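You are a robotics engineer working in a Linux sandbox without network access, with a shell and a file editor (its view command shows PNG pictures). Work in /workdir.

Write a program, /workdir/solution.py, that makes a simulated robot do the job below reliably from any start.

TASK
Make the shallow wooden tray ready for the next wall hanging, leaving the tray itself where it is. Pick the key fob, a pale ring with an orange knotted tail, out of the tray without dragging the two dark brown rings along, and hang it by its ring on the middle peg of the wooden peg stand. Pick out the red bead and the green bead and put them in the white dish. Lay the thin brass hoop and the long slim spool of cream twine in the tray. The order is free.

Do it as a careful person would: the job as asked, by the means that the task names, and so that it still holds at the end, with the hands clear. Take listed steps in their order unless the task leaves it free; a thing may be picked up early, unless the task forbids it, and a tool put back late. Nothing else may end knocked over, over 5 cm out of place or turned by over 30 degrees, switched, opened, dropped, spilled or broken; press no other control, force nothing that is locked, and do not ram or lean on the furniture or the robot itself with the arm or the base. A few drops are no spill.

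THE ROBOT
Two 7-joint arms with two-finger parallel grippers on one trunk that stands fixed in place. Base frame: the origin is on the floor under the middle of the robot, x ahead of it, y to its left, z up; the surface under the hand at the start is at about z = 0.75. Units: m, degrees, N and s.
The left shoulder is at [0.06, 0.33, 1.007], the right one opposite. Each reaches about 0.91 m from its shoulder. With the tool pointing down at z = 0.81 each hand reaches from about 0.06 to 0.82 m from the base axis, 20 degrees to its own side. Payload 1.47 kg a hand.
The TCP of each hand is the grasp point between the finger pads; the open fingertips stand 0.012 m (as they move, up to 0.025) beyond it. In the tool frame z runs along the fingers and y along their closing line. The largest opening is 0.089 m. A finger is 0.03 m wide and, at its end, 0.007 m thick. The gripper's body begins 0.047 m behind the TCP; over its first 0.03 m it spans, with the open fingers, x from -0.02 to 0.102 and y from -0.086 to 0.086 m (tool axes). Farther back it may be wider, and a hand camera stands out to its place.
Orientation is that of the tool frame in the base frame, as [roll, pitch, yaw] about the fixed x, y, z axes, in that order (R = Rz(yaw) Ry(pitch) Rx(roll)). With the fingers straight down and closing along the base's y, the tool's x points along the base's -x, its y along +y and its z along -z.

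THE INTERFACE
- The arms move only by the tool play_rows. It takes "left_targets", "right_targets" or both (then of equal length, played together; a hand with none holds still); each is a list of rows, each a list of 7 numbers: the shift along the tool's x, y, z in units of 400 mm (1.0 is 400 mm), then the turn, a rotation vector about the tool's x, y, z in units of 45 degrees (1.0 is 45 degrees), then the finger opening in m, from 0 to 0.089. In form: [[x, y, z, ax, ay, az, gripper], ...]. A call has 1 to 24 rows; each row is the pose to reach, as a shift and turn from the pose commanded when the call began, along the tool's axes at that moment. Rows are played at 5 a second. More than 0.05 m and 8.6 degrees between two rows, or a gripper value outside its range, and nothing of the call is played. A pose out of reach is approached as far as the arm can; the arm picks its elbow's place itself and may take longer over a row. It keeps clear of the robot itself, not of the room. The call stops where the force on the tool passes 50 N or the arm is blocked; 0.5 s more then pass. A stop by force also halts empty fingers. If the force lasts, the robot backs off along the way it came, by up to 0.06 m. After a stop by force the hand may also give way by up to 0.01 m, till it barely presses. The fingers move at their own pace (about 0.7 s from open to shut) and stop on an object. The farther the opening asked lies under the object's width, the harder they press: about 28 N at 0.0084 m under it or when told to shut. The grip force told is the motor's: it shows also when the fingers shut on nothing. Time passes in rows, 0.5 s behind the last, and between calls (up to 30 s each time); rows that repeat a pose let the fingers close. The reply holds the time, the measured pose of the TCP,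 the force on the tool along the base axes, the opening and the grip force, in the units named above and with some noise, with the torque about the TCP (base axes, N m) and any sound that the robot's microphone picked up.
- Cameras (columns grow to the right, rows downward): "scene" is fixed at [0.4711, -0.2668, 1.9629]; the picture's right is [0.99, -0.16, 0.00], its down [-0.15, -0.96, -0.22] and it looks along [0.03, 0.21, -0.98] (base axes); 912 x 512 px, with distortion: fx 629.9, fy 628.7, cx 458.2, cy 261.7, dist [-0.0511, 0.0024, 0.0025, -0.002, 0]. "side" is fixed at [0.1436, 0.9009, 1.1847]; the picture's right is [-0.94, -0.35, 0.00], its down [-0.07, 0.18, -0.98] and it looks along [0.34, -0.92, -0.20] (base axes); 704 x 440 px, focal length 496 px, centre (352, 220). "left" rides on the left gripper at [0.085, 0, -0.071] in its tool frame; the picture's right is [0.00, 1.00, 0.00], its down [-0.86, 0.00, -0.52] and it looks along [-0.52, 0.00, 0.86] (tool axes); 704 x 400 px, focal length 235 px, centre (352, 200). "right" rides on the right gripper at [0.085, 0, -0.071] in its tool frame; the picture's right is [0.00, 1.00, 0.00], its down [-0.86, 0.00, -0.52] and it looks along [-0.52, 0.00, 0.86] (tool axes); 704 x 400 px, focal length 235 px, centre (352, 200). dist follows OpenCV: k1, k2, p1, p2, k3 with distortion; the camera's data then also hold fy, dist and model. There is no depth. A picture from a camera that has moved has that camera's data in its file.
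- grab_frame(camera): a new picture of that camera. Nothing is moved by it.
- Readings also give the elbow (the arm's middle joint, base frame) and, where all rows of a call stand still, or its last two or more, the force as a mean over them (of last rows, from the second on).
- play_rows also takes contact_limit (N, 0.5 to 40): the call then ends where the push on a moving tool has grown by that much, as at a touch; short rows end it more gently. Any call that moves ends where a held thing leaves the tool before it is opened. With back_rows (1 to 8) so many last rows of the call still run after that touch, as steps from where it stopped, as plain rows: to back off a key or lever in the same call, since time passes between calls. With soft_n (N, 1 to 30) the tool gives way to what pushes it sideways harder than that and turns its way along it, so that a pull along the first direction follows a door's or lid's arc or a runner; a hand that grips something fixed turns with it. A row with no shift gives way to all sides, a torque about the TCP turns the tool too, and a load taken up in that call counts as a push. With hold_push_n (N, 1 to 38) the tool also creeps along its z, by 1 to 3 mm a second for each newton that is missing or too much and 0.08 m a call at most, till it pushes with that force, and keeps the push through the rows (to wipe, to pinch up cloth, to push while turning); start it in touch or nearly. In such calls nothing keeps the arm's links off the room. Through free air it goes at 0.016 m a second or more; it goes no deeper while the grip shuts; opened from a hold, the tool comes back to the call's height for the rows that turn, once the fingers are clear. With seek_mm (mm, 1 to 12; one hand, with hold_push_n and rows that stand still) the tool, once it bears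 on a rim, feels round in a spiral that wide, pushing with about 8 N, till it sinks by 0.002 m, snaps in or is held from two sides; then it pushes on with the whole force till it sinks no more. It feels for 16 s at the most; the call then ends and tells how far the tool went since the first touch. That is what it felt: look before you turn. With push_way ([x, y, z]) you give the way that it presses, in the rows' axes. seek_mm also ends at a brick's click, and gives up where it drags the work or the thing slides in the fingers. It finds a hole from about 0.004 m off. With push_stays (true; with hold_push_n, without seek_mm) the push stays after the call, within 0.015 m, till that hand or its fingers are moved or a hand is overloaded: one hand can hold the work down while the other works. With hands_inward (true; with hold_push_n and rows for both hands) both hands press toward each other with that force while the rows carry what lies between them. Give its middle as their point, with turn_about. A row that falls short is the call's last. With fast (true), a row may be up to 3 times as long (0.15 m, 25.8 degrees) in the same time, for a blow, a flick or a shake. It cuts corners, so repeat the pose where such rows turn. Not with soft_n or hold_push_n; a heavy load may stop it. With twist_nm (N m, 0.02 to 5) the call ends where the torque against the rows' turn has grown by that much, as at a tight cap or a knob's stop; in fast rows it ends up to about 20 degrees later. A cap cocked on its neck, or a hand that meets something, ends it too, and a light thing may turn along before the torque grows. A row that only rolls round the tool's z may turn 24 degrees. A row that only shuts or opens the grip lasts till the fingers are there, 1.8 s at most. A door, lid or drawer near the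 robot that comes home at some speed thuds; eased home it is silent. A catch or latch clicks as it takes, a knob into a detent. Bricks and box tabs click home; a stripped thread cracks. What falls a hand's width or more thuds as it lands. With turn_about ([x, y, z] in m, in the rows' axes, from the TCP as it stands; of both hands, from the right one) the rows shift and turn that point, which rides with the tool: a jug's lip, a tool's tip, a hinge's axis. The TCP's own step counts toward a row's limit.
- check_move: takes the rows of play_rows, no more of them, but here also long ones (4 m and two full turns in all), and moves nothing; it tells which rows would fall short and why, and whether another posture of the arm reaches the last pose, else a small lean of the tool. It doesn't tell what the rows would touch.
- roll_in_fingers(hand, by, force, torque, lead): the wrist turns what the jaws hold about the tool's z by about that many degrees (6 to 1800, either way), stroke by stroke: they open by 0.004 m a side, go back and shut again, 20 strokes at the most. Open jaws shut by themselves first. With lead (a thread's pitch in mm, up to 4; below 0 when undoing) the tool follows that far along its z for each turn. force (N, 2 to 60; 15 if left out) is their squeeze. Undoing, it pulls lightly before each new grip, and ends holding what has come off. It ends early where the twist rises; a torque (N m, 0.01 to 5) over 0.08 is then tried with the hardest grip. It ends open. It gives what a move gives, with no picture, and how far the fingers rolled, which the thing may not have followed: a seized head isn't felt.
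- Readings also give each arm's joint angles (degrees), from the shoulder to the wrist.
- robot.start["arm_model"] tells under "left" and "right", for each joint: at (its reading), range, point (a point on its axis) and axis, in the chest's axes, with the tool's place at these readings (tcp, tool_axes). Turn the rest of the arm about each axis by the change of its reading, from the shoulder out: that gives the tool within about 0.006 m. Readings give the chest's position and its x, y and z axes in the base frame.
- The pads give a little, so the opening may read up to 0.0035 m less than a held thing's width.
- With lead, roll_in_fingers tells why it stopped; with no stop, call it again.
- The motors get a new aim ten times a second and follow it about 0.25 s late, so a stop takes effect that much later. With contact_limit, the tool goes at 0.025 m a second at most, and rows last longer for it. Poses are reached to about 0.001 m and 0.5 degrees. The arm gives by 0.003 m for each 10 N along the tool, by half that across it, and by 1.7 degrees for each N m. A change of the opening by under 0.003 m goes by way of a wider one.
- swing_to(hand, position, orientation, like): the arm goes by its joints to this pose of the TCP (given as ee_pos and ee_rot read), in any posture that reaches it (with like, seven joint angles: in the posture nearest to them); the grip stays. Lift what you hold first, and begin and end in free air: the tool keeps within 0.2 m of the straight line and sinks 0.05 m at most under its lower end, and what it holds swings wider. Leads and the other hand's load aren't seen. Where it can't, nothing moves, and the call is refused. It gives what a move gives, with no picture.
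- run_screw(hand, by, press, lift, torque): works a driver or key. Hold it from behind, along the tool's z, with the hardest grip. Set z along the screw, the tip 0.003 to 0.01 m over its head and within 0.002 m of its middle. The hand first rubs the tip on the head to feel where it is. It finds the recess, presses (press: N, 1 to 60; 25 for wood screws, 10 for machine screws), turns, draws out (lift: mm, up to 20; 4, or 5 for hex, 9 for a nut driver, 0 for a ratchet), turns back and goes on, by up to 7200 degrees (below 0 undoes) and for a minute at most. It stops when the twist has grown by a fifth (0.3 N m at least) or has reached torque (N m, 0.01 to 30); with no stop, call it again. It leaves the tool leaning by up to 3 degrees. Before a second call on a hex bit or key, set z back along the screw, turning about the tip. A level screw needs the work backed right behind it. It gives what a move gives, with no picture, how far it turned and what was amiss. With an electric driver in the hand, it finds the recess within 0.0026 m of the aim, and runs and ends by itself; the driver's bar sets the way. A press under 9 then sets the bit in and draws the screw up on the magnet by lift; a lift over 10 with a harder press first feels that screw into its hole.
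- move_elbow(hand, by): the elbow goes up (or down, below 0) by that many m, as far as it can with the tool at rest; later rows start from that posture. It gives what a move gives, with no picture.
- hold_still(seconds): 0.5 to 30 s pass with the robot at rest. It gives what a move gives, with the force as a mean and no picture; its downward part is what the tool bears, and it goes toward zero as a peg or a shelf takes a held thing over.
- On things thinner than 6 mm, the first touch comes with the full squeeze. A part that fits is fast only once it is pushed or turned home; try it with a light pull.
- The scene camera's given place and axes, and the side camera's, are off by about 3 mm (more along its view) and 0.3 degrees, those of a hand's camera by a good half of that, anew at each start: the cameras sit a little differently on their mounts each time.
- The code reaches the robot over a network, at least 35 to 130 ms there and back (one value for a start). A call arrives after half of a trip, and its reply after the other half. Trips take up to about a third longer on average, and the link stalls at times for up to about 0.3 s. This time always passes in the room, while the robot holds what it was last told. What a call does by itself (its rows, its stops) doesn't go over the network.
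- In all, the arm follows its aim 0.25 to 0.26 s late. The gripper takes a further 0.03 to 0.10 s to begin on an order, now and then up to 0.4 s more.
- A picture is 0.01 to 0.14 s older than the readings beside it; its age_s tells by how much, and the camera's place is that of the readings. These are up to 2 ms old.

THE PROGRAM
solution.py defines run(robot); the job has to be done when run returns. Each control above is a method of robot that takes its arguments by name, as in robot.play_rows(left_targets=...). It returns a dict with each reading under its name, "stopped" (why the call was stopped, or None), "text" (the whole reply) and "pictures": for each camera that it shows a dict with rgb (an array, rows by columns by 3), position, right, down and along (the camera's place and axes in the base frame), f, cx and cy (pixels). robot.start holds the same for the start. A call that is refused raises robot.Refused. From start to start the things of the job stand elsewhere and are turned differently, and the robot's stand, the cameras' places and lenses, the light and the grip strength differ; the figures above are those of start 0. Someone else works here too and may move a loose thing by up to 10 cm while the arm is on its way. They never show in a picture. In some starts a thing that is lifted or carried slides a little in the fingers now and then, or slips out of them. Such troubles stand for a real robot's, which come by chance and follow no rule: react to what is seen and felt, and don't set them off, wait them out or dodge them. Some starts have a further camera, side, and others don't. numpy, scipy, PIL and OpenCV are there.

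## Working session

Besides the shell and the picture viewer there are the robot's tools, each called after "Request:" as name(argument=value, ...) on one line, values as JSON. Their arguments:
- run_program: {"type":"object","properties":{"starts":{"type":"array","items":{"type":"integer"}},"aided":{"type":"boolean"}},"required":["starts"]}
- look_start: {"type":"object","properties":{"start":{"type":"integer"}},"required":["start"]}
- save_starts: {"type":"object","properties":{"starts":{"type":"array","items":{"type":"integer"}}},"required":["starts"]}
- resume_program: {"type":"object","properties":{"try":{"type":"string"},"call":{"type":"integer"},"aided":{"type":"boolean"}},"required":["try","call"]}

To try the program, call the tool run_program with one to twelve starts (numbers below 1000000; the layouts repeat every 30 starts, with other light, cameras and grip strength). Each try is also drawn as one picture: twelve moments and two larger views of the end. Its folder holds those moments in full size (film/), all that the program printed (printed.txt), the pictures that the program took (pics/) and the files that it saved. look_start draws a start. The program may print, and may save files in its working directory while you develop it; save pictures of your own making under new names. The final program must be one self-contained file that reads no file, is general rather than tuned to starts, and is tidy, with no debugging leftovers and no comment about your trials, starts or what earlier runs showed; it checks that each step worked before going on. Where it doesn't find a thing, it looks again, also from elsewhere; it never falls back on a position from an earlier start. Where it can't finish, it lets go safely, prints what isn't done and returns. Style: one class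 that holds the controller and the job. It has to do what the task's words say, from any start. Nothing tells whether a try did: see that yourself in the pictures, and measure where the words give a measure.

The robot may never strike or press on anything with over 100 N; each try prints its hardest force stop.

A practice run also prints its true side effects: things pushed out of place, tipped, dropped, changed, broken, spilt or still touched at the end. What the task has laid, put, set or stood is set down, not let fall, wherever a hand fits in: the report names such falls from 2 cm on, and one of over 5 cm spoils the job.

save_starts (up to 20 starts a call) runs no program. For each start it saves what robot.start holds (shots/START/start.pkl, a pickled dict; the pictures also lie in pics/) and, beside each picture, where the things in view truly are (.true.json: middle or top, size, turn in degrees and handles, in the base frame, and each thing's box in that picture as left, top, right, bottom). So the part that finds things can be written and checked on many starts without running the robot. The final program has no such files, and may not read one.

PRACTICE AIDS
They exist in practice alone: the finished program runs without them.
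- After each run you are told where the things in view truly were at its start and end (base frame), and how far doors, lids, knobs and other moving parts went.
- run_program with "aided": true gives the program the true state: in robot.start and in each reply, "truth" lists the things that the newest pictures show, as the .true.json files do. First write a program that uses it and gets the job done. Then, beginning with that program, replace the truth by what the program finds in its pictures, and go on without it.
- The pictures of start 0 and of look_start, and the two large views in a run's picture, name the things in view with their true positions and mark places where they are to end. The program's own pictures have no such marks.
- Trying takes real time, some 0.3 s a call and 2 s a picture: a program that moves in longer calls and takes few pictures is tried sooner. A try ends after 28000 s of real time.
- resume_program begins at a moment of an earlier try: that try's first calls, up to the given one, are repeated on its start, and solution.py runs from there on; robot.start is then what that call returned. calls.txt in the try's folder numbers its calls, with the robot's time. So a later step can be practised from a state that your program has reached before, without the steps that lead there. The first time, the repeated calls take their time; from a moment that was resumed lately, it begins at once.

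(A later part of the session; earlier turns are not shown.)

```bash
cd /workdir; cat dev/debug.py; cat dev/build.sh; ls runs | tail -20; cut -c1-220 runs/019_start12/printed.txt | head -150
```

```text
# ---- development wrapper (not part of the final program)
import pickle, time, traceback, glob, os
NAMES = {'tray': 'ring tray', 'dish': 'bead dish', 'stand': 'middle peg', 'hoop': 'brass hoop', 'spool': 'twine spool',
         'fob': 'knotted key fob', 'red bead': 'wooden bead', 'green bead': 'wooden bead',
         'large ring': 'large wooden ring', 'small ring': 'small wooden ring'}


def true_pose(truth, name, near):
    c = []
    for t in truth or []:
        if t['name'] == NAMES[name] and ('centre' in t or name == 'stand'):
            p = t.get('centre', t.get('top'))
            at, ang = complex(*p[:2]), t.get('yaw', 0)
            if name == 'stand': at, ang = at + 0.039, 0
            if name == 'fob': ang += 90; at += 0.041 * unit(ang)
            c.append((at, ang, p[2]))
    return min(c, key=lambda q: abs(q[0] - near)) if c else None


class Debug(TrayJob):
    count = 0
    log = []
    seen_truth = {}

    def note_truth(self, truth, tag):
        for t in truth or []:
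            if 'centre' in t and t['name'] in NAMES.values() and t['name'] != 'wooden bead':
                old = self.seen_truth.get(t['name'])
                if old and math.dist(old, t['centre']) > 0.003 and not (self.held and NAMES[self.held['name']] == t['name']):
                    print('   TRUTH', tag, t['name'], old, '->', t['centre'], 'yaw', t.get('yaw'), 'tilt', t.get('tilt'))
                self.seen_truth[t['name']] = t['centre']

    def develop(self, camera, pic):
        pic = super().develop(camera, pic)
        pic['n'], pic['truth'] = camera, self.robot.start.get('truth')
        return pic

    def look(self, camera):
        r = self.robot.grab_frame(camera=camera)
        pic = self.develop(camera, r['pictures'][camera])
        self.count += 1
        pic['n'], pic['truth'] = self.count, r.get('truth')
        self.note_truth(pic['truth'], f'pic {self.count}')
        keep = {k: v for k, v in pic.items() if k not in ('lab', 'rgb', 'free')}
        keep.update(camera=camera, width=self.width(camera) if camera in HANDS else None, held=self.held and dict(self.held),
                    things=dict(self.things), png=cv2.imencode('.png', pic['rgb'][..., ::-1])[1])
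        pickle.dump(keep, open(f'v{self.count:03d}.pkl', 'wb'))
        print(f'  pic {self.count} {camera}')
        return pic

    def err(self, name, pic, thing):
        t = true_pose(pic['truth'], name, thing['at'])
        if not t: return f"{thing['at']:.3f} a={thing['angle']:.0f} s={thing['score']:.2f}"
        e = (thing['at'] - t[0]) * 1000
        return f"e=({e.real:.1f},{e.imag:.1f}) a={thing['angle']:.0f}/{t[1]:.0f} s={thing['score']:.2f}"

    def find(self, name, pic, near, half, ground=None):
        t0 = time.process_time()
        found = super().find(name, pic, near, half, ground)
        self.log.append((pic['n'], name, near, half, self.ground(near) if ground is None else ground))
        pickle.dump(self.log, open('finds.pkl', 'wb'))
        print(f"    find {name} in {pic['n']} half {half}:", ' | '.join(self.err(name, pic, f) for f in found[:2]), f'{time.process_time() - t0:.1f}s')
        return found

    def find_rings(self, pic):
        super().find_rings(pic)
        print('    rings', [self.err(n, pic, self.things[n]) for n in DARK_RINGS if n in self.things])

    def find_held_ring(self, pic):
        ring = super().find_held_ring(pic)
        print('    held ring', np.round(ring * 1000, 1), [(t['centre'], t.get('yaw'), t.get('tilt')) for t in pic['truth'] or [] if t['name'] == NAMES['fob']])
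        return ring

    def find_held_spool(self, pic):
        v = super().find_held_spool(pic)
        x, y, z, heading, _ = self.stance(self.hand)
        print(f'    held spool {v * 1000:.1f}', [(np.round((complex(*t['centre'][:2]) - complex(x, y)) / unit(heading) * 1000, 1), t['tilt']) for t in pic['truth'] or [] if t['name'] == NAMES['spool']])
        return v

    def swing_to_rest(self, hand):
        super().swing_to_rest(hand)
        r = self.reading
        print(f"  t={r['t']:.1f} swing {np.round(self.stance(hand), 3).tolist()} j={[round(j) for j in r[hand + '_joint angles']]}", r['stopped'] or '')

    def tail_under_peg(self, pic):
        v = super().tail_under_peg(pic)
        print(f'    tail {v:.2f}')
        return v

    def play(self, hand, poses, **options):
        try:
            return super().play(hand, poses, **options)
        finally:
            r = self.reading
            e = (self.pose(hand)[0] - poses[-1][0]) * 1000
            print(f"  t={r['t']:.1f} {hand[0]} n={len(poses)} {np.round(self.stance(hand), 3).tolist()} e={np.round(e, 1).tolist()} w={r[hand + '_width']} F={r[hand + '_force']} j={[round(j) for j in r[hand + '_joint angles']]}",
                  options or '', (r['stopped'] or '')[:90], r.get('sound') or r.get('sounds') or '')
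            if 'heard' in r['text'] or 'sound' in r['text']: print('   ', [l for l in r['text'].splitlines() if 'heard' in l or 'sound' in l])

    def put_away(self, name):
        print('==', name)
        return super().put_away(name)

    def survey(self):
        self.note_truth(self.robot.start.get('truth'), 'start')
        super().survey()


def run(robot):
    for f in glob.glob('v[0-9][0-9][0-9].pkl'): os.remove(f)
    Debug(robot).run()
#!/bin/sh
cd /workdir/dev && if [ "$1" = final ]; then cp job.py ../solution.py; else cat job.py debug.py > ../solution.py; fi; python3 -m py_compile ../solution.py && rm -rf ../__pycache__
013_start3
014_start1
014_start2
015_start1
015_start2
016_start1
016_start2
016_start4
017_start1
017_start2
018_start4
018_start5
018_start6
018_start7
019_start10
019_start11
019_start12
019_start7
019_start8
019_start9
  t=5.8 l n=24 [0.378, 0.426, 1.106, -7.238, 14.35] e=[1.3, -1.0, -0.8] w=0.089 F=[0.8, 0.3, 0.0] j=[-13, -39, -5, 132, 3, 74, -26]   
  t=6.7 l n=2 [0.38, 0.44, 1.099, 0.1, 15.05] e=[-0.8, -0.2, -1.6] w=0.089 F=[0.1, -0.4, 0.0] j=[-16, -39, -5, 134, 2, 71, -20]   
  t=12.1 r n=24 [0.376, -0.427, 1.107, 7.15, 14.4] e=[-0.7, 1.2, -1.9] w=0.0887 F=[-0.2, -0.8, 1.0] j=[-9, -40, -9, 132, 0, 74, -23]   
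  t=13.1 r n=2 [0.38, -0.44, 1.1, -0.026, 15.05] e=[-0.4, 0.0, -0.4] w=0.0887 F=[0.6, 0.3, -0.9] j=[-11, -40, -8, 133, -1, 72, -18]   
    find dish in left half 0.6: e=(0.1,3.8) a=1/90 s=0.89 0.2s
    find dish in right half 0.6: e=(-7.4,-0.9) a=-0/90 s=0.87 0.2s
  t=30.9 r n=13 [0.441, -0.117, 0.866, 29.41, 25.05] e=[1.1, -2.8, 1.9] w=0.0887 F=[-1.2, 0.6, 0.5] j=[13, -8, 18, 155, 12, 8, -10]   
  pic 1 right
    find dish in 1 half 0.12: e=(2.5,1.4) a=-1/90 s=0.84 0.0s
    find tray in left half 0.6: e=(0.5,1.7) a=86/-94 s=0.77 | e=(429.9,-199.4) a=91/-94 s=0.61 4.6s
    find tray in right half 0.6: e=(-5.8,-3.4) a=86/-94 s=0.77 | e=(417.5,-208.3) a=89/-94 s=0.46 4.7s
  t=42.5 r n=8 [0.232, -0.006, 0.865, 62.214, 25.0] e=[-0.1, -0.7, 0.6] w=0.0887 F=[0.0, -0.5, 0.6] j=[48, -23, 21, 167, 30, 11, -21]   
  pic 2 right
    find tray in 2 half 0.12: e=(0.7,3.0) a=86/-94 s=0.72 | e=(-4.2,-71.7) a=86/-94 s=0.43 1.0s
    rings ['e=(-2.6,-2.1) a=0/-94 s=0.74', 'e=(0.6,-1.1) a=2/-94 s=0.82']
    find red bead in 2 half 0.12: e=(2.2,3.0) a=-0/-94 s=0.96 | e=(-72.7,26.5) a=0/-94 s=0.15 0.0s
    find green bead in 2 half 0.12: e=(1.7,3.5) a=1/-94 s=0.99 | e=(-128.3,10.0) a=0/-94 s=0.00 0.0s
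    find fob in 2 half 0.12: e=(0.8,3.8) a=86/86 s=0.83 | e=(-14.7,-97.5) a=-109/86 s=0.54 0.9s
== red bead
  t=45.8 r n=3 [0.267, -0.012, 0.865, 56.973, 25.05] e=[1.3, 1.0, -0.1] w=0.0887 F=[-0.1, 0.1, -0.3] j=[42, -19, 22, 165, 27, 9, -19]   
  pic 3 right
    find red bead in 3 half 0.12: e=(2.2,2.5) a=2/-94 s=0.98 | e=(-71.0,26.1) a=-1/-94 s=0.16 0.0s
    find tray in 3 half 0.1: e=(1.1,2.1) a=86/-94 s=0.73 | e=(-41.6,-32.3) a=177/-94 s=0.40 1.1s
    rings ['e=(0.4,-2.5) a=-0/-94 s=0.76', 'e=(3.3,-1.3) a=-2/-94 s=0.80']
    find green bead in 3 half 0.12: e=(1.6,3.1) a=1/-94 s=0.97 | e=(-114.9,5.1) a=0/-94 s=0.00 0.0s
    find fob in 3 half 0.12: e=(1.2,3.4) a=86/86 s=0.84 | e=(-14.9,-96.4) a=-111/86 s=0.55 0.9s
  t=50.9 r n=11 [0.309, 0.055, 0.828, 1.577, 0.05] e=[-1.7, 1.3, 0.6] w=0.0445 F=[0.3, 0.0, -0.3] j=[6, 16, 51, 129, -18, 42, 69]   
  pic 4 right
    find red bead in 4 half 0.02: e=(3.2,0.5) a=2/-94 s=0.94 0.0s
  t=52.0 r n=2 [0.31, 0.053, 0.829, 1.577, 0.05] e=[-1.4, 1.4, 0.6] w=0.0445 F=[0.4, -0.1, -0.7] j=[6, 16, 51, 130, -18, 42, 69]   
  t=53.8 r n=6 [0.311, 0.053, 0.8, 1.588, 0.025] e=[0.3, 0.2, 0.3] w=0.0445 F=[-0.1, -1.1, 0.0] j=[10, 20, 47, 130, -24, 39, 72] {'contact_limit': 2}  
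  t=55.8 r n=7 [0.311, 0.053, 0.784, 1.594, 0.012] e=[0.6, -1.3, 0.0] w=0.0445 F=[-0.4, 0.2, 0.3] j=[11, 22, 45, 130, -26, 37, 74] {'contact_limit': 2}  
  t=57.8 r n=5 [0.311, 0.052, 0.784, 1.597, 0.006] e=[0.3, -0.7, 0.0] w=0.0244 F=[0.2, 0.9, -0.5] j=[11, 22, 45, 130, -26, 37, 74]   
  t=59.1 r n=4 [0.311, 0.052, 0.828, 1.577, 0.0] e=[-0.2, -0.8, 0.4] w=0.0244 F=[-0.3, -0.8, 0.0] j=[7, 15, 50, 130, -18, 42, 68]   
  t=62.4 r n=9 [0.444, -0.116, 0.826, 28.976, 29.95] e=[2.3, 1.9, -3.5] w=0.0244 F=[0.7, -0.5, 0.4] j=[-9, 6, 25, 145, -96, -4, 83]   
  pic 5 right
    find dish in 5 half 0.12: e=(0.4,-0.3) a=1/90 s=0.63 | e=(-39.7,-5.6) a=2/90 s=0.34 0.0s
  t=66.3 r n=4 [0.546, -0.068, 0.829, 29.038, 0.1] e=[-0.2, -0.2, 2.3] w=0.0244 F=[0.6, 0.3, -0.3] j=[-22, 43, 60, 105, -44, 59, 27]   
  t=68.4 r n=8 [0.546, -0.069, 0.793, 29.069, 0.1] e=[-0.8, -1.0, 1.5] w=0.0244 F=[0.2, 0.1, -0.4] j=[-20, 46, 57, 106, -47, 55, 29] {'contact_limit': 2}  
  t=70.2 r n=7 [0.545, -0.069, 0.783, 29.1, 0.1] e=[-0.9, 0.1, 6.9] w=0.0244 F=[-0.1, -0.1, 0.4] j=[-20, 47, 56, 106, -48, 55, 30] {'contact_limit': 2} stopped in row 6 (right hand): the force on the tool changed by as m
  t=71.8 r n=5 [0.545, -0.069, 0.783, 29.15, -0.05] e=[0.4, -0.6, 1.1] w=0.0318 F=[0.9, 0.6, 0.0] j=[-20, 47, 56, 106, -48, 55, 30]   
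  t=73.3 r n=5 [0.547, -0.068, 0.828, 28.838, 0.1] e=[1.2, 0.2, -0.9] w=0.0318 F=[0.5, -0.8, 1.2] j=[-22, 43, 60, 105, -44, 59, 27]   
  t=75.1 r n=6 [0.473, -0.107, 0.865, 28.282, 24.85] e=[-2.2, -0.2, 0.4] w=0.0882 F=[-0.2, 0.7, -0.2] j=[-68, 16, 91, 145, -51, 16, 38]   
  pic 6 right
    find red bead in 6 half 0.12: e=(2.5,2.7) a=4/-66 s=0.90 | e=(-54.0,2.2) a=0/90 s=0.00 0.0s
    find dish in 6 half 0.1: e=(3.1,1.6) a=1/90 s=0.81 0.0s
== green bead
  t=77.5 r n=8 [0.256, -0.073, 0.866, 52.35, 24.9] e=[-0.5, 1.1, 1.4] w=0.0882 F=[0.1, -0.2, -0.3] j=[-93, 43, 132, 171, -64, 29, 43]   
  pic 7 right
    find green bead in 7 half 0.12: e=(2.1,3.6) a=3/-94 s=0.89 | e=(-125.4,1.1) a=0/-94 s=0.00 0.0s
    find tray in 7 half 0.1: e=(2.2,3.6) a=86/-94 s=0.67 | e=(40.9,-39.7) a=175/-94 s=0.43 1.1s
    rings ['e=(0.4,-2.5) a=-0/-94 s=0.76', 'e=(2.9,-1.7) a=-0/-94 s=0.83']
    find fob in 7 half 0.12: e=(1.2,3.8) a=86/86 s=0.84 | e=(-18.9,-93.8) a=-119/86 s=0.55 1.3s
  t=82.9 r n=11 [0.306, -0.009, 0.828, -6.907, -0.0] e=[0.6, 0.2, 0.6] w=0.0442 F=[0.3, 0.6, -0.4] j=[-63, -2, 116, 141, 4, 38, 57]   
  pic 8 right
    find green bead in 8 half 0.02: e=(2.6,0.6) a=3/-94 s=1.00 0.0s
  t=84.0 r n=2 [0.307, -0.012, 0.828, -6.907, -0.0] e=[0.7, 0.4, -0.8] w=0.0442 F=[-0.5, 0.1, -0.1] j=[-63, -2, 116, 142, 3, 38, 57]   
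  t=85.8 r n=6 [0.307, -0.012, 0.8, -6.854, -0.0] e=[-0.4, 0.2, -0.1] w=0.0442 F=[-1.5, -0.1, 0.4] j=[-70, -9, 123, 142, 14, 33, 48] {'contact_limit': 2}  
  t=87.8 r n=7 [0.307, -0.012, 0.784, -6.827, 0.0] e=[-0.3, -0.5, -0.6] w=0.0442 F=[-1.0, 0.4, -0.3] j=[-72, -13, 126, 142, 21, 31, 44] {'contact_limit': 2}  
  t=89.8 r n=5 [0.307, -0.012, 0.784, -6.863, 0.0] e=[1.1, -0.2, -0.0] w=0.0243 F=[-0.1, 0.9, -0.3] j=[-72, -13, 126, 142, 21, 31, 44]   
  t=91.1 r n=4 [0.306, -0.012, 0.828, -6.957, -0.0] e=[-1.1, 0.9, -0.9] w=0.0243 F=[0.6, -0.4, 0.1] j=[-64, -2, 116, 142, 3, 37, 57]   
  t=93.5 r n=9 [0.442, -0.118, 0.828, 28.897, 30.0] e=[-3.2, -2.5, -0.2] w=0.0243 F=[-0.3, 0.7, -0.3] j=[-100, -3, 120, 157, -40, -10, 34]   
  pic 9 right
    find dish in 9 half 0.12: e=(0.7,0.0) a=2/90 s=0.67 0.1s
  t=97.3 r n=5 [0.496, -0.111, 0.828, 43.949, 0.05] e=[1.7, 1.2, 0.5] w=0.0238 F=[1.0, 1.3, 0.6] j=[-118, -59, 114, 86, -124, -72, 124]   
  t=99.5 r n=8 [0.496, -0.112, 0.792, 44.024, 0.075] e=[0.1, -1.3, 0.8] w=0.0238 F=[-0.6, 0.6, 0.7] j=[-118, -62, 115, 88, -121, -69, 122] {'contact_limit': 2}  
  t=101.4 r n=7 [0.496, -0.112, 0.782, 44.0, 0.1] e=[0.5, -0.4, 6.2] w=0.0238 F=[0.7, 0.3, 1.0] j=[-118, -63, 116, 88, -120, -68, 122] {'contact_limit': 2} stopped in row 7 (right hand): the force on the tool changed by 
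  t=103.0 r n=5 [0.496, -0.112, 0.782, 44.05, 0.1] e=[-0.6, -0.2, -0.3] w=0.0313 F=[-0.4, -0.5, -0.2] j=[-118, -63, 116, 88, -120, -68, 121]   
  t=104.6 r n=5 [0.495, -0.112, 0.828, 43.799, 0.05] e=[-0.1, -0.3, -0.8] w=0.0313 F=[-0.1, -0.4, 0.6] j=[-117, -60, 112, 87, -122, -73, 123]   
  t=106.6 r n=7 [0.424, -0.149, 0.864, 26.58, 25.05] e=[0.0, -0.5, -1.2] w=0.0887 F=[0.1, 0.3, 0.4] j=[-78, -26, 85, 138, -114, -35, 112]   
  pic 10 right
    find green bead in 10 half 0.12: e=(3.1,2.1) a=2/-28 s=0.89 | e=(-87.9,-45.4) a=0/90 s=0.00 0.1s
    find dish in 10 half 0.1: e=(1.7,0.5) a=-1/90 s=0.77 0.0s
== fob
  t=109.2 r n=9 [0.205, -0.001, 0.864, 66.186, 25.0] e=[2.0, 3.0, -1.7] w=0.0887 F=[0.9, -0.7, 0.3] j=[-26, -33, 69, 149, -108, -40, 104]   
  pic 11 right
    find fob in 11 half 0.12: e=(0.4,3.6) a=86/86 s=0.83 | e=(-19.5,-93.0) a=-118/86 s=0.49 1.4s
    find tray in 11 half 0.1: e=(0.3,6.6) a=86/-94 s=0.65 | e=(-5.9,-75.7) a=85/-94 s=0.47 1.2s
    rings ['e=(-3.7,-1.2) a=0/-94 s=0.68', 'e=(-0.7,-1.5) a=-0/-94 s=0.82']
  t=114.0 r n=7 [0.233, 0.023, 0.828, 86.102, 0.05] e=[1.5, 0.4, 0.4] w=0.034 F=[0.3, 0.9, 0.4] j=[-65, -48, 105, 115, -126, -63, 108]   
  pic 12 right
    find fob in 12 half 0.02: e=(-0.8,3.4) a=86/86 s=0.84 0.4s
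  t=115.5 r n=2 [0.231, 0.023, 0.828, 86.196, 0.1] e=[0.2, 0.9, 0.1] w=0.034 F=[-0.3, -0.4, 0.0] j=[-64, -48, 105, 115, -125, -63, 109]   
  t=117.9 r n=9 [0.231, 0.023, 0.787, 86.298, 0.05] e=[-0.8, 0.2, -0.3] w=0.034 F=[-0.5, -0.5, 0.4] j=[-67, -50, 110, 117, -122, -58, 106] {'contact_limit': 2}  
  t=119.5 r n=7 [0.23, 0.023, 0.78, 86.4, 0.0] e=[-0.8, -0.4, 9.0] w=0.034 F=[-0.5, -1.1, 1.1] j=[-68, -51, 111, 117, -121, -57, 106] {'contact_limit': 2} stopped in row 5 (right hand): the force on the tool changed by a
  t=121.1 r n=5 [0.23, 0.023, 0.781, 86.4, 0.0] e=[-0.4, 0.0, 0.3] w=0.008 F=[-0.1, -0.3, 0.6] j=[-68, -51, 111, 117, -121, -57, 106]   
  t=122.7 r n=4 [0.231, 0.022, 0.828, 86.396, 0.0] e=[0.5, -1.8, 0.9] w=0.008 F=[0.0, 0.9, 0.1] j=[-64, -48, 104, 116, -126, -63, 108]   
  t=126.0 r n=14 [0.447, -0.176, 0.827, -0.875, -0.05] e=[-0.4, 1.4, -1.4] w=0.008 F=[0.2, -0.6, -0.3] j=[-107, -62, 98, 110, -114, -74, 149]   
  t=129.6 r n=15 [0.466, -0.177, 1.09, -0.775, 90.0] e=[-0.2, -0.9, 2.0] w=0.008 F=[0.8, 0.4, 0.4] j=[-57, -93, 60, 168, -37, -46, 103]   
  pic 13 right
    find stand in 13 half 0.13: e=(3.6,0.4) a=-0/0 s=0.56 | e=(3.6,0.4) a=-0/0 s=0.56 1.6s
    held ring [46.  -0.5 26.7] [([0.489, -0.178, 1.095], -91.0, 86)]
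  t=133.7 r n=6 [0.561, -0.179, 1.092, -0.524, 90.0] e=[-0.6, -0.0, 1.5] w=0.008 F=[0.1, -0.1, -0.2] j=[-77, -87, 70, 152, -25, -51, 99]   
  pic 14 right
    find stand in 14 half 0.02: e=(2.5,-3.9) a=3/0 s=0.52 | e=(2.5,-3.9) a=3/0 s=0.52 0.7s
    held ring [46.8 -0.5 27.6] [([0.583, -0.179, 1.097], -91.0, 86)]
  t=136.5 r n=4 [0.592, -0.19, 1.091, 2.622, 89.95] e=[0.3, 0.3, 0.9] w=0.008 F=[-0.3, -0.2, -0.6] j=[-87, -85, 73, 147, -20, -58, 96]   
  t=138.5 r n=19 [0.612, -0.189, 1.091, 2.6, 90.007] e=[-49.0, -1.9, 0.6] w=0.008 F=[-1.5, 1.6, -0.4] j=[-91, -85, 74, 143, -19, -58, 96] {'contact_limit': 2} stopped in row 7 (right hand): the force on the tool changed 
fob: the ring bumped against the peg.
  t=140.7 r n=8 [0.517, -0.194, 1.089, 2.55, 89.954] e=[-0.2, -1.5, -2.7] w=0.008 F=[0.6, 0.3, 0.3] j=[-74, -88, 68, 161, -25, -60, 95]   
  t=142.1 r n=4 [0.475, -0.196, 1.088, 2.922, 89.955] e=[-0.9, -1.0, -1.9] w=0.008 F=[-0.5, -0.7, -0.6] j=[-66, -89, 64, 168, -29, -59, 95]   
  pic 15 right
    find stand in 15 half 0.13: e=(3.6,-2.4) a=3/0 s=0.55 | e=(3.6,-2.3) a=3/0 s=0.55 1.2s
    held ring [46.2 -0.6 25.3] [([0.498, -0.195, 1.091], -87.0, 86)]
  t=145.7 r n=6 [0.562, -0.189, 1.09, 2.542, 89.901] e=[-0.8, 1.6, -0.7] w=0.008 F=[0.3, -0.1, 0.0] j=[-82, -86, 71, 153, -22, -59, 96]   
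  pic 16 right
    find stand in 16 half 0.02: e=(2.7,-4.2) a=3/0 s=0.56 | e=(2.7,-4.2) a=3/0 s=0.56 0.6s
    held ring [46.4 -0.8 28.2] [([0.585, -0.187, 1.094], -87.0, 86)]
  t=148.3 r n=3 [0.592, -0.192, 1.091, 3.084, 90.134] e=[-0.5, -0.7, 0.4] w=0.008 F=[0.0, 0.0, -1.3] j=[-88, -85, 74, 147, -19, -60, 95]   
  t=150.4 r n=19 [0.612, -0.191, 1.092, 3.099, 90.456] e=[-48.6, -2.9, 1.7] w=0.008 F=[-1.3, 0.5, -0.2] j=[-91, -85, 75, 143, -18, -59, 95] {'contact_limit': 2} stopped in row 7 (right hand): the force on the tool change
fob: the ring bumped against the peg.
  t=152.6 r n=8 [0.517, -0.196, 1.092, 3.1, 90.282] e=[0.0, -0.7, 0.4] w=0.008 F=[-0.1, -0.1, 0.2] j=[-76, -86, 67, 161, -25, -61, 95]   
  t=153.9 r n=4 [0.476, -0.198, 1.089, 3.084, 90.05] e=[0.4, -0.8, -0.7] w=0.008 F=[0.8, 1.1, -0.2] j=[-67, -89, 64, 168, -28, -60, 95]   
  pic 17 right
    find stand in 17 half 0.13: e=(3.8,-2.9) a=3/0 s=0.56 | e=(3.8,-2.9) a=3/0 s=0.56 1.7s
    held ring [45.8 -0.7 26.4] [([0.499, -0.197, 1.092], -87.0, 86)]
  t=158.2 r n=6 [0.562, -0.192, 1.091, 3.06, 90.004] e=[0.4, 0.5, -1.2] w=0.008 F=[-0.1, 0.4, 1.1] j=[-83, -85, 72, 153, -21, -60, 95]   
  pic 18 right
    find stand in 18 half 0.02: e=(3.0,-4.7) a=3/0 s=0.55 | e=(2.9,-4.7) a=3/0 s=0.55 0.6s
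    held ring [46.3 -0.7 27.4] [([0.585, -0.19, 1.094], -87.0, 86)]
  t=161.0 r n=4 [0.593, -0.193, 1.091, 3.29, 89.995] e=[1.1, 0.3, 0.1] w=0.008 F=[0.0, 0.1, 0.2] j=[-88, -84, 74, 147, -19, -60, 95]   
  t=162.9 r n=19 [0.61, -0.192, 1.09, 3.1, 90.159] e=[-51.3, -3.7, -0.6] w=0.008 F=[-2.4, -0.5, -0.2] j=[-91, -84, 75, 144, -18, -59, 94] {'contact_limit': 2} stopped in row 7 (right hand): the force on the tool changed 
fob: the ring bumped against the peg.
  t=165.0 r n=8 [0.517, -0.199, 1.092, 3.15, 89.893] e=[-0.1, -1.5, 3.2] w=0.008 F=[0.5, -0.8, 0.2] j=[-76, -85, 67, 161, -25, -61, 94]   
  t=166.6 r n=4 [0.476, -0.199, 1.089, 3.49, 89.999] e=[-0.3, 0.0, 0.1] w=0.008 F=[0.4, -0.4, -0.5] j=[-67, -88, 64, 168, -28, -61, 93]   
  pic 19 right
    find stand in 19 half 0.13: e=(3.7,-2.3) a=3/0 s=0.55 | e=(3.7,-2.3) a=3/0 s=0.55 1.4s
    held ring [46.  -0.9 25.2] [([0.499, -0.197, 1.093], -86.0, 86)]
  t=170.5 r n=6 [0.562, -0.189, 1.091, 2.58, 89.94] e=[-0.3, 1.8, -0.5] w=0.008 F=[-0.2, 0.4, 0.1] j=[-82, -85, 72, 153, -21, -58, 95]   
  pic 20 right
    find stand in 20 half 0.02: e=(2.8,-4.5) a=3/0 s=0.56 | e=(2.8,-4.4) a=3/0 s=0.55 0.5s
    held ring [46.4 -0.7 27.1] [([0.585, -0.187, 1.094], -87.0, 86)]
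  t=172.9 r n=4 [0.593, -0.192, 1.091, 3.065, 89.887] e=[0.3, 0.5, 0.3] w=0.008 F=[-0.3, 0.5, -1.0] j=[-88, -83, 74, 147, -19, -59, 93]   
  t=174.9 r n=19 [0.611, -0.191, 1.09, 3.2, 89.883] e=[-50.6, -2.7, -0.1] w=0.008 F=[-1.5, 0.9, -2.1] j=[-91, -83, 75, 143, -18, -59, 94] {'contact_limit': 2} stopped in row 7 (right hand): the force on the tool changed 
fob: the ring bumped against the peg.
  t=177.1 r n=8 [0.517, -0.196, 1.089, 3.2, 89.931] e=[-1.0, -0.9, -2.6] w=0.008 F=[-0.4, 0.1, 0.1] j=[-75, -86, 68, 162, -23, -61, 93]   
  t=178.4 r n=4 [0.476, -0.197, 1.088, 2.965, 90.019] e=[0.4, 0.8, -1.2] w=0.008 F=[-1.0, 0.3, -0.6] j=[-66, -88, 64, 168, -28, -58, 94]   
  pic 21 right
    find stand in 21 half 0.13: e=(3.5,-2.7) a=3/0 s=0.55 | e=(3.4,-2.7) a=3/0 s=0.55 1.1s
    held ring [46.3 -0.5 25.9] [([0.5, -0.195, 1.092], -87.0, 86)]
  t=181.9 r n=6 [0.562, -0.19, 1.091, 2.768, 90.016] e=[-0.3, -0.1, 0.5] w=0.008 F=[-0.2, -0.5, -0.2] j=[-82, -84, 72, 153, -20, -59, 93]   
  pic 22 right
    find stand in 22 half 0.02: e=(2.9,-3.9) a=3/0 s=0.56 | e=(2.7,-4.0) a=3/0 s=0.56 0.7s
    held ring [46.6 -0.6 27.3] [([0.585, -0.189, 1.095], -87.0, 86)]
  t=184.8 r n=4 [0.592, -0.19, 1.091, 2.815, 90.017] e=[-0.6, 0.8, 0.7] w=0.008 F=[1.2, 0.9, -0.4] j=[-87, -83, 74, 147, -19, -58, 94]   
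  t=186.8 r n=19 [0.613, -0.189, 1.092, 2.9, 90.035] e=[-49.0, -1.8, 2.0] w=0.008 F=[-0.7, 0.4, -0.1] j=[-90, -83, 75, 143, -18, -58, 94] {'contact_limit': 2} stopped in row 7 (right hand): the force on the tool changed 
fob: the ring bumped against the peg.
  t=189.0 r n=8 [0.517, -0.194, 1.093, 2.9, 90.041] e=[-0.3, -1.1, 1.1] w=0.008 F=[0.7, 0.4, -0.4] j=[-74, -85, 67, 161, -24, -59, 93]   
  t=190.3 r n=4 [0.476, -0.196, 1.089, 2.815, 89.965] e=[0.1, 0.3, -0.2] w=0.008 F=[0.4, 1.0, 0.2] j=[-65, -88, 64, 168, -28, -58, 93]   
  pic 23 right
```

```bash
cd /workdir; sed -n 325,710p dev/job.py
```

```text
            print(f'While backing off: {trouble}.')

    # ------------------------------------------------------------------ what the hand holds

    def carry_height(self):
        """Just clear of the rims, so that what slips does not fall far."""
        return CARRY - 0.01 * (bool(self.held) and self.held['name'] == 'hoop')

    def check_hold(self):
        low, high = GRIPS[kind(self.held['name'])]['widths']
        if not low < self.width(self.hand) < high:
            self.forget_hold()
            raise RuntimeError('the fingers do not hold it')

    def forget_hold(self):
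        """Note the held thing as lying under the hand."""
        x, y, _, heading, _ = self.stance(self.hand)
        self.things[self.held['name']] = dict(at=complex(x, y) + self.held['offset'] * unit(heading),
                                              angle=heading + self.held['angle'])
        self.held = None

    # ------------------------------------------------------------------ planning

    def outline(self, name):
        return self.things[name]['at'] + OUTLINES[name] * unit(self.things[name]['angle'])

    def inside(self, name, places, half):
        local = (places - self.things[name]['at']) / unit(self.things[name]['angle'])
        return (abs(local.real) < half[0]) & (abs(local.imag) < half[1])

    def ground(self, place):
        """The height of what a thing at this place lies on."""
        if 'tray' in self.things and self.inside('tray', place, TRAY_INNER):
            return FLOOR
        if 'dish' in self.things and abs(place - self.things['dish']['at']) < DISH_RADIUS:
            return FLOOR
        return PLATE_TOP if self.inside('stand', place, (0.088, 0.16)) else TABLE

    def intrusion(self, place, gap):
        """The shift by which a place lies nearer than gap to the stand's front."""
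        stand = self.things['stand']
        local = (place - stand['at']) / unit(stand['angle'])
        return max(local.real + gap, 0) * (abs(local.imag) < 0.27) * unit(stand['angle'])

    def nearer_hand(self, place):
        return 'left' if place.imag > 0.15 else 'right'

    def hand_for(self, name, place):
        """The dish and the peg are the right hand's work, as far as it reaches."""
        if kind(name) not in ('hoop', 'spool') and abs(place - self.shoulder['right']) < 0.7:
            return 'right'
        return self.nearer_hand(place)

    def outward(self, place, hand=None):
        return bearing(place - self.shoulder[hand or self.hand])

    def headings(self, place, first, spacing):
        """Evenly spaced headings, held to what the wrist can take at this place."""
        outward = self.outward(place)
        return outward + np.clip(bearing(unit(np.arange(0, 360, spacing) + first - outward)), -WRIST_RANGE, WRIST_RANGE)

    @staticmethod
    def clearance(obstacles, places, enough):
        """The least distance of each row of places from the obstacles, counted up to enough."""
        tree = spatial.cKDTree(xyz(obstacles, 0))
        return np.minimum(tree.query(xyz(places, 0), distance_upper_bound=enough)[0].min(-1), enough)

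    def room(self, obstacles, places, heading, opening, enough):
        """The room left round the fingers, and between the upper hand and the stand."""
        places = np.atleast_1d(places)[:, None]
        pads = opening / 2 + np.array([0, 0.011])
        fingers = grid(np.linspace(-0.015, 0.015, 5), np.r_[pads, -pads])
        body = np.r_[grid((-0.04, 0.04), (-0.09, -0.04, 0, 0.04, 0.09)), grid((0.08, 0.125), (-0.04, 0, 0.04))]
        stand = self.things['stand']
        posts = stand['at'] + grid((0, 0.022), (-0.136, -0.114, 0.114, 0.136)) * unit(stand['angle'])
        return np.minimum(self.clearance(obstacles, places + fingers * unit(heading), enough),
                          self.clearance(posts, places + body * unit(heading), enough + 0.03) - 0.03)

    def obstacles(self, *ignored):
        return np.concatenate([self.outline(name) for name in self.things
                               if name not in ignored and not (name == 'fob' and self.on_peg)])

    def plan_grasp(self, name, near=None):
        """The heading and the side from which the fingers have the most room, with little turning.

        The hoop is best taken so that it points to the tray's free end: it creeps out of the pads on a long way.
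        """
        thing, grip = self.things[name], GRIPS[kind(name)]
        obstacles, wish = self.obstacles(name), self.outward(thing['at']) if near is None else near
        free_end = sum(self.things['tray']['at'] - self.things[ring]['at'] for ring in DARK_RINGS if ring in self.things)

        def worth(way):
            heading, reach = way[0], way[1] * unit(way[0])
            room = self.room(obstacles, thing['at'] - reach, heading, grip['opening'], 0.015)[0]
            return (room + 0.4 * (name == 'hoop') * (reach * np.conj(free_end)).real
                    - abs(heading - wish) * (1e-4 if name == 'spool' else 2e-5))

        headings = self.headings(thing['at'], thing['angle'], {'fob': 360, 'spool': 180}.get(name, 10))
        return max(((heading, offset) for heading in headings for offset in grip['offsets']), key=worth)

    def plan_spot(self, middles, contents, enough):
        """Where and how to set the held thing down, so that it and the opening fingers have room.

        The spool has to cross the hoop: with one end inside it, it still rests on the tray's floor.
        """
        name, offset = self.held['name'], self.held['offset']
        obstacles = np.r_[self.obstacles('hoop'), contents]
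        shape = OUTLINES[name] if name != 'hoop' else np.r_[OUTLINES[name], circle(0.03, count=12)]
        rings = [self.things[ring]['at'] for ring in DARK_RINGS if ring in self.things]
        plans, now = [], self.stance(self.hand)[3]
        for heading in self.headings(middles.mean(), now, 4 if name == 'spool' else 15):
            way, places = unit(heading + self.held['angle']), middles - offset * unit(heading)
            worth = np.minimum(self.clearance(obstacles, middles[:, None] + shape * way, enough),
                               self.room(obstacles, places, heading, GRIPS[kind(name)]['release'], enough))
            if name == 'hoop' and rings:
                worth += 0.05 * abs(middles[:, None] - rings).min(1)
            elif name == 'spool' and 'hoop' in self.things:
                ends = middles[:, None] + np.array([-1, 1]) * SPOOL_HALF * way
                worth -= 0.05 * abs(ends - self.things['hoop']['at']).min(1)
            else:
                worth -= 0.01 * abs(middles - middles.mean())
            plans.append((worth.max() - 1e-5 * abs(heading - now), places[worth.argmax()], heading))
        return max(plans, key=lambda plan: plan[0])[1:]

    # ------------------------------------------------------------------ moving

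    def pose(self, hand):
        return (np.array(self.reading[hand + '_ee_pos']),
                Rotation.from_euler('xyz', self.reading[hand + '_ee_rot'], degrees=True).as_matrix())

    def width(self, hand):
        return self.reading[hand + '_width']

    def stance(self, hand):
        """The commanded pose as x, y, z, heading and tilt, the heading counted the way the wrist is wound."""
        position, axes = self.commanded[hand]
        outward = self.outward(complex(*position[:2]), hand)
        heading = outward + bearing(1j * complex(*axes[:2, 1]) / unit(outward))
        return np.r_[position, heading, math.degrees(math.atan2(axes[2, 0], -axes[2, 2]))]

    def move(self, hand, place=None, z=None, heading=None, tilt=None, step=0.04, still=1, **options):
        """Go in a straight line and stand for some rows. Tells whether a touch ended the move."""
        wanted = ((None, None) if place is None else (place.real, place.imag)) + (z, heading, tilt)
        end = np.array([old if new is None else new for old, new in zip(self.stance(hand), wanted)])

        def rows_left(step):
            return max(math.dist(self.stance(hand)[:3], end[:3]) / step, math.dist(self.stance(hand)[3:], end[3:]) / 7.5)

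        while True:
            before = rows_left(0.03)
            steps = [*np.linspace(self.stance(hand), end, math.ceil(rows_left(step)) + 1)[1:], *[end] * still] or [end]
            stop = self.play(hand, [(q[:3], attitude(*q[3:])) for q in steps[:24]], **options)
            if 'as was asked' in stop:
                return True
            if 'left the tool' in stop:  # the grip's width has shown that it was only the spool's loose cord
                continue
            if stop:
                raise RuntimeError(stop)
            if len(steps) <= 24 and rows_left(0.03) < 0.3:
                return False
            if rows_left(0.03) > before - 0.1:
                raise RuntimeError('the arm does not reach that far')

    def play(self, hand, poses, **options):
        """Play poses of the base frame and check the hold; gives the reason of a stop, if any."""
        position, axes = self.commanded[hand]
        rows = [np.r_[axes.T @ (point - position) / 0.4, Rotation.from_matrix(axes.T @ turn).as_rotvec(degrees=True) / 45,
                      self.opening[hand]].tolist() for point, turn in poses]
        self.reading = self.robot.play_rows(**{hand + '_targets': rows}, **options)
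        stop, (position, axes) = self.reading['stopped'] or '', self.pose(hand)
        if not stop and math.dist(position, poses[-1][0]) < 0.012:
            position = (position + poses[-1][0]) / 2
            axes = Rotation.from_matrix([axes, poses[-1][1]]).mean().as_matrix()
        self.commanded[hand] = position, axes
        if self.held:
            self.check_hold()
        return stop

    def set_opening(self, hand, opening):
        self.opening[hand] = min(opening, OPEN)
        self.move(hand, still=5)

    def lower(self, hand, z):
        """Sink ever more slowly to z or to a touch; gives the height reached."""
        if not self.move(hand, z=z + 0.016, step=0.005, still=0, contact_limit=2):
            self.move(hand, z=z, step=0.0025, still=0, contact_limit=2)
        return self.pose(hand)[0][2]

    def travel(self, hand, place, z, heading, tilt, still=2):
        """Go over the things on the table, and come to rest."""
        if self.stance(hand)[4] > 75 > tilt:
            self.swing_to_rest(hand)
        if self.stance(hand)[2] < self.carry_height() - 0.005:
            self.move(hand, z=self.carry_height(), step=0.012)
        self.move(hand, place, z, heading, tilt, step=0.035 if self.held else 0.04, still=still)

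    def swing_to_rest(self, hand):
        """The level hand lays the elbow on its side; a straight move from there would wind up the wrist."""
        turn = Rotation.from_matrix(attitude(0, 15)).as_euler('xyz', degrees=True)
        try:
            self.reading = self.robot.swing_to(hand=hand, position=xyz(REST[hand], OVERHEAD).tolist(),
                                               orientation=turn.tolist(), like=self.rest_joints[hand])
        except self.robot.Refused as trouble:
            print(f'The arm keeps its posture: {trouble}')
        self.commanded[hand] = self.pose(hand)

    def use(self, hand):
        """Only one hand is out at a time."""
        if self.hand not in (hand, None):
            self.travel(self.hand, REST[self.hand], OVERHEAD, 0, 15)
        self.hand = hand
        return hand

    # ------------------------------------------------------------------ looking for things

    def look(self, camera):
        return self.develop(camera, self.robot.grab_frame(camera=camera)['pictures'][camera])

    def view(self, target, z, tilt=25):
        """A picture that shows the target just over the fingers, taken clear of the stand."""
        target -= self.intrusion(target, 0.1)
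        heading, distance = self.outward(target), abs(target - self.shoulder[self.hand])
        tilt *= np.interp(distance, (0.26, 0.4), (0, 1))
        ahead, _, rise = attitude(0, tilt) @ CAMERA
        back = ahead + (z + rise - TRAY_RIM) * math.tan(math.radians(tilt - 15))
        if not self.held:
            self.opening[self.hand] = OPEN
        self.travel(self.hand, target - back * unit(heading), z, heading, tilt)
        return self.look(self.hand)

    def find(self, name, pic, near, half, ground=None):
        """Poses within half of near at which the picture may show the thing, the best first."""
        ground = self.ground(near) if ground is None else ground
        found = {'stand': lambda: self.find_stand([pic], near, half),
                 'tray': lambda: self.find_tray(pic, near, half),
                 'dish': lambda: self.find_dish(pic, near, half),
                 'bead': lambda: self.find_bead(pic, near, half, ground, red=name == 'red bead'),
                 'fob': lambda: self.find_fob(pic, near, half, ground),
                 'hoop': lambda: self.find_hoop(pic, near, half, ground),
                 'spool': lambda: self.find_spool(pic, near, half, ground)}[kind(name)]()
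        return [thing for thing in found if abs(thing['at'] - near) < 1.42 * half]

    def spot(self, name, pic, near, half):
        """Note the thing's pose if the picture clearly shows it, and tell whether it does."""
        found = self.find(name, pic, near, half)
        seen = bool(found) and found[0]['score'] >= SURE[kind(name)]
        if seen:
            self.things[name] = found[0]
        return seen

    def guesses(self, name):
        """Places worth a close look: where the thing was, then what ever wider views suggest."""
        def hints(pics, near, half):
            found = sorted((thing for pic in pics for thing in self.find(name, pic, near, half)),
                           key=lambda thing: -thing['score'])
            places = []
            for thing in found:
                if thing['score'] > 0.4 * SURE[kind(name)] and all(abs(thing['at'] - place) > 0.12 for place in places):
                    places.append(thing['at'])
            return places[:3]

        if name in self.things:
            last = self.things[name]['at']
            yield last
            yield from hints([self.view(last, HIGH_VIEW)], last, 0.25)
        else:
            yield from hints(self.overview, WORK_MIDDLE, WORK_HALF)
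        for lookout in LOOKOUTS:
            self.use(self.nearer_hand(lookout))
            self.opening[self.hand] = OPEN
            self.travel(self.hand, lookout, OVERHEAD, 0, 30)
            yield from hints([self.look(self.hand)], WORK_MIDDLE, WORK_HALF)
        self.use(None)
        yield from hints([self.look('scene')], WORK_MIDDLE, WORK_HALF)

    def locate(self, name):
        """Search until the thing is seen from close by, and take stock of what lies round it."""
        for guess in self.guesses(name):
            for _ in range(3):
                if not 0.17 < abs(guess - self.shoulder[self.hand_for(name, guess)]) < 0.85:
                    break
                self.use(self.hand_for(name, guess))
                pic = self.view(guess, LOW_VIEW)
                found = self.find(name, pic, guess, 0.12)
                if not found or found[0]['score'] < 0.6 * SURE[kind(name)]:
                    break
                if abs(found[0]['at'] - guess) > 0.04:
                    guess = found[0]['at']
                elif found[0]['score'] < SURE[kind(name)]:
                    break
                else:
                    self.things[name] = found[0]
                    return self.take_stock(pic, name)
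        raise LookupError(f'the {name} is nowhere to be seen')

    def take_stock(self, pic, name):
        def close(other):
            return other in self.things and abs(self.things[other]['at'] - self.things[name]['at']) < 0.15

        for vessel in ('dish', 'tray'):
            if vessel != name and close(vessel):
                self.spot(vessel, pic, self.things[vessel]['at'], 0.1)
        if close('tray'):
            self.find_rings(pic)
            for other in ('red bead', 'green bead', 'fob'):
                if other != name and (other not in self.things or close(other)):
                    self.spot(other, pic, self.things['tray']['at'], 0.12)

    # ------------------------------------------------------------------ pictures

    @staticmethod
    def project(pic, points):
        """Pixel columns and rows of points in the base frame."""
        rel = points - pic['position']
        depth = rel @ pic['along']
        x, y = (rel @ pic[axis] / np.maximum(depth, 0.01) for axis in ('right', 'down'))
        if 'dist' in pic:
            k1, k2, p1, p2, k3 = pic['dist']
            r2 = np.minimum(x * x + y * y, 2.0)
            gain = 1 + r2 * (k1 + r2 * (k2 + r2 * k3))
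            x, y = (x * gain + 2 * p1 * x * y + p2 * (r2 + 2 * x * x),
                    y * gain + 2 * p2 * x * y + p1 * (r2 + 2 * y * y))
        columns = np.where(depth > 0.01, pic['f'] * x + pic['cx'] - 0.5, -1e4)
        return columns, pic.get('fy', pic['f']) * y + pic['cy'] - 0.5

    def develop(self, camera, pic):
        """Add the picture's Lab colours and a mask of what the gripper leaves free."""
        pic = dict(pic, lab=cv2.cvtColor(pic['rgb'].astype(np.float32) / 255, cv2.COLOR_RGB2Lab),
                   free=np.ones(pic['rgb'].shape[:2], np.uint8))
        if camera in HANDS:
            position, axes = pic['tool'] = self.pose(camera)
            tip, pad = fingertip(self.width(camera)) + 0.002, self.width(camera) / 2 - 0.002
            profile = ((pad, tip), (pad + 0.012, tip), (pad + 0.024, -0.015), (pad, -0.05), (pad + 0.06, -0.05))
            for sides in ([(-1, 1)] if self.held else [(-1,), (1,)]):
                corners = np.array([(x, side * y, z) for side in sides for x in (-0.018, 0.018) for y, z in profile])
                pixels = np.stack(self.project(pic, position + corners @ axes.T), -1)
                cv2.fillConvexPoly(pic['free'], cv2.convexHull(np.int32(pixels)), 0)
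            pic['free'][-40:] = 0
        return pic

    def top_view(self, pic, z, middle, half, step):
        """The picture resampled onto the level plane at height z: columns along x, rows along y."""
        line = np.arange(-round(half / step), round(half / step) + 1) * step
        places = middle + line[None, :] + 1j * line[:, None]
        u, v = np.float32(self.project(pic, xyz(places, z)))
        return dict(places=places, step=step, seen=cv2.remap(pic['free'], u, v, cv2.INTER_NEAREST),
                    lab=cv2.remap(pic['lab'], u, v, cv2.INTER_LINEAR, borderMode=cv2.BORDER_REPLICATE))

    @staticmethod
    def sample(view, layer, places):
        cells = (np.atleast_1d(places) - view['places'][0, 0]) / view['step']
        return ndimage.map_coordinates(layer, [cells.imag, cells.real], order=1)

    @staticmethod
    def slope(image):
        return (cv2.Sobel(image, -1, 1, 0) + 1j * cv2.Sobel(image, -1, 0, 1)) / 8

    def edges(self, lab, seen, blur=1.0, faint=1.5, spread=1.0):
        """Edge normals with doubled angle: length 1 on a clear edge of either sign, 0 on plain ground."""
        slope = self.slope(cv2.GaussianBlur(lab, (0, 0), blur))
        field = (slope ** 2).sum(-1) / ((abs(slope) ** 2).sum(-1) + faint ** 2)
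        return ndimage.gaussian_filter(field * cv2.erode(seen, np.ones((5, 5), np.uint8)), spread)

    @staticmethod
    def redness(lab):
        """About 40 on the red bead, 25 on the fob's tail, 10 on dark wood, 0 on other wood, -25 on green."""
        return (lab[..., 1] - 0.3 * np.where(lab[..., 1] > 0, abs(lab[..., 2]), 0)) * 70 / (lab[..., 0] + 16)

    @staticmethod
    def chroma(lab):
        return np.hypot(lab[..., 1], lab[..., 2]) * 70 / (lab[..., 0] + 16)

    @staticmethod
    def climb(score, first, steps):
        """Maximise score from first on; gives the parameters and their score."""
        simplex = np.vstack([np.zeros(len(first)), np.eye(len(first))])
        fit = optimize.minimize(lambda q: -score(first + q * steps), simplex[0], method='Nelder-Mead',
                                options=dict(initial_simplex=simplex, xatol=0.05, fatol=1e-3))
        return first + fit.x * steps, -fit.fun

    def match(self, view, layer, points, weights, angles=(0,), count=1):
        """The best poses of a weighted point pattern on a layer; on an edge layer weights are normals squared."""
        spin = 2 if np.iscomplexobj(layer) else 0
        layer, step = layer * view['seen'], view['step']
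        reach = int(abs(points).max() / step) + 2
```

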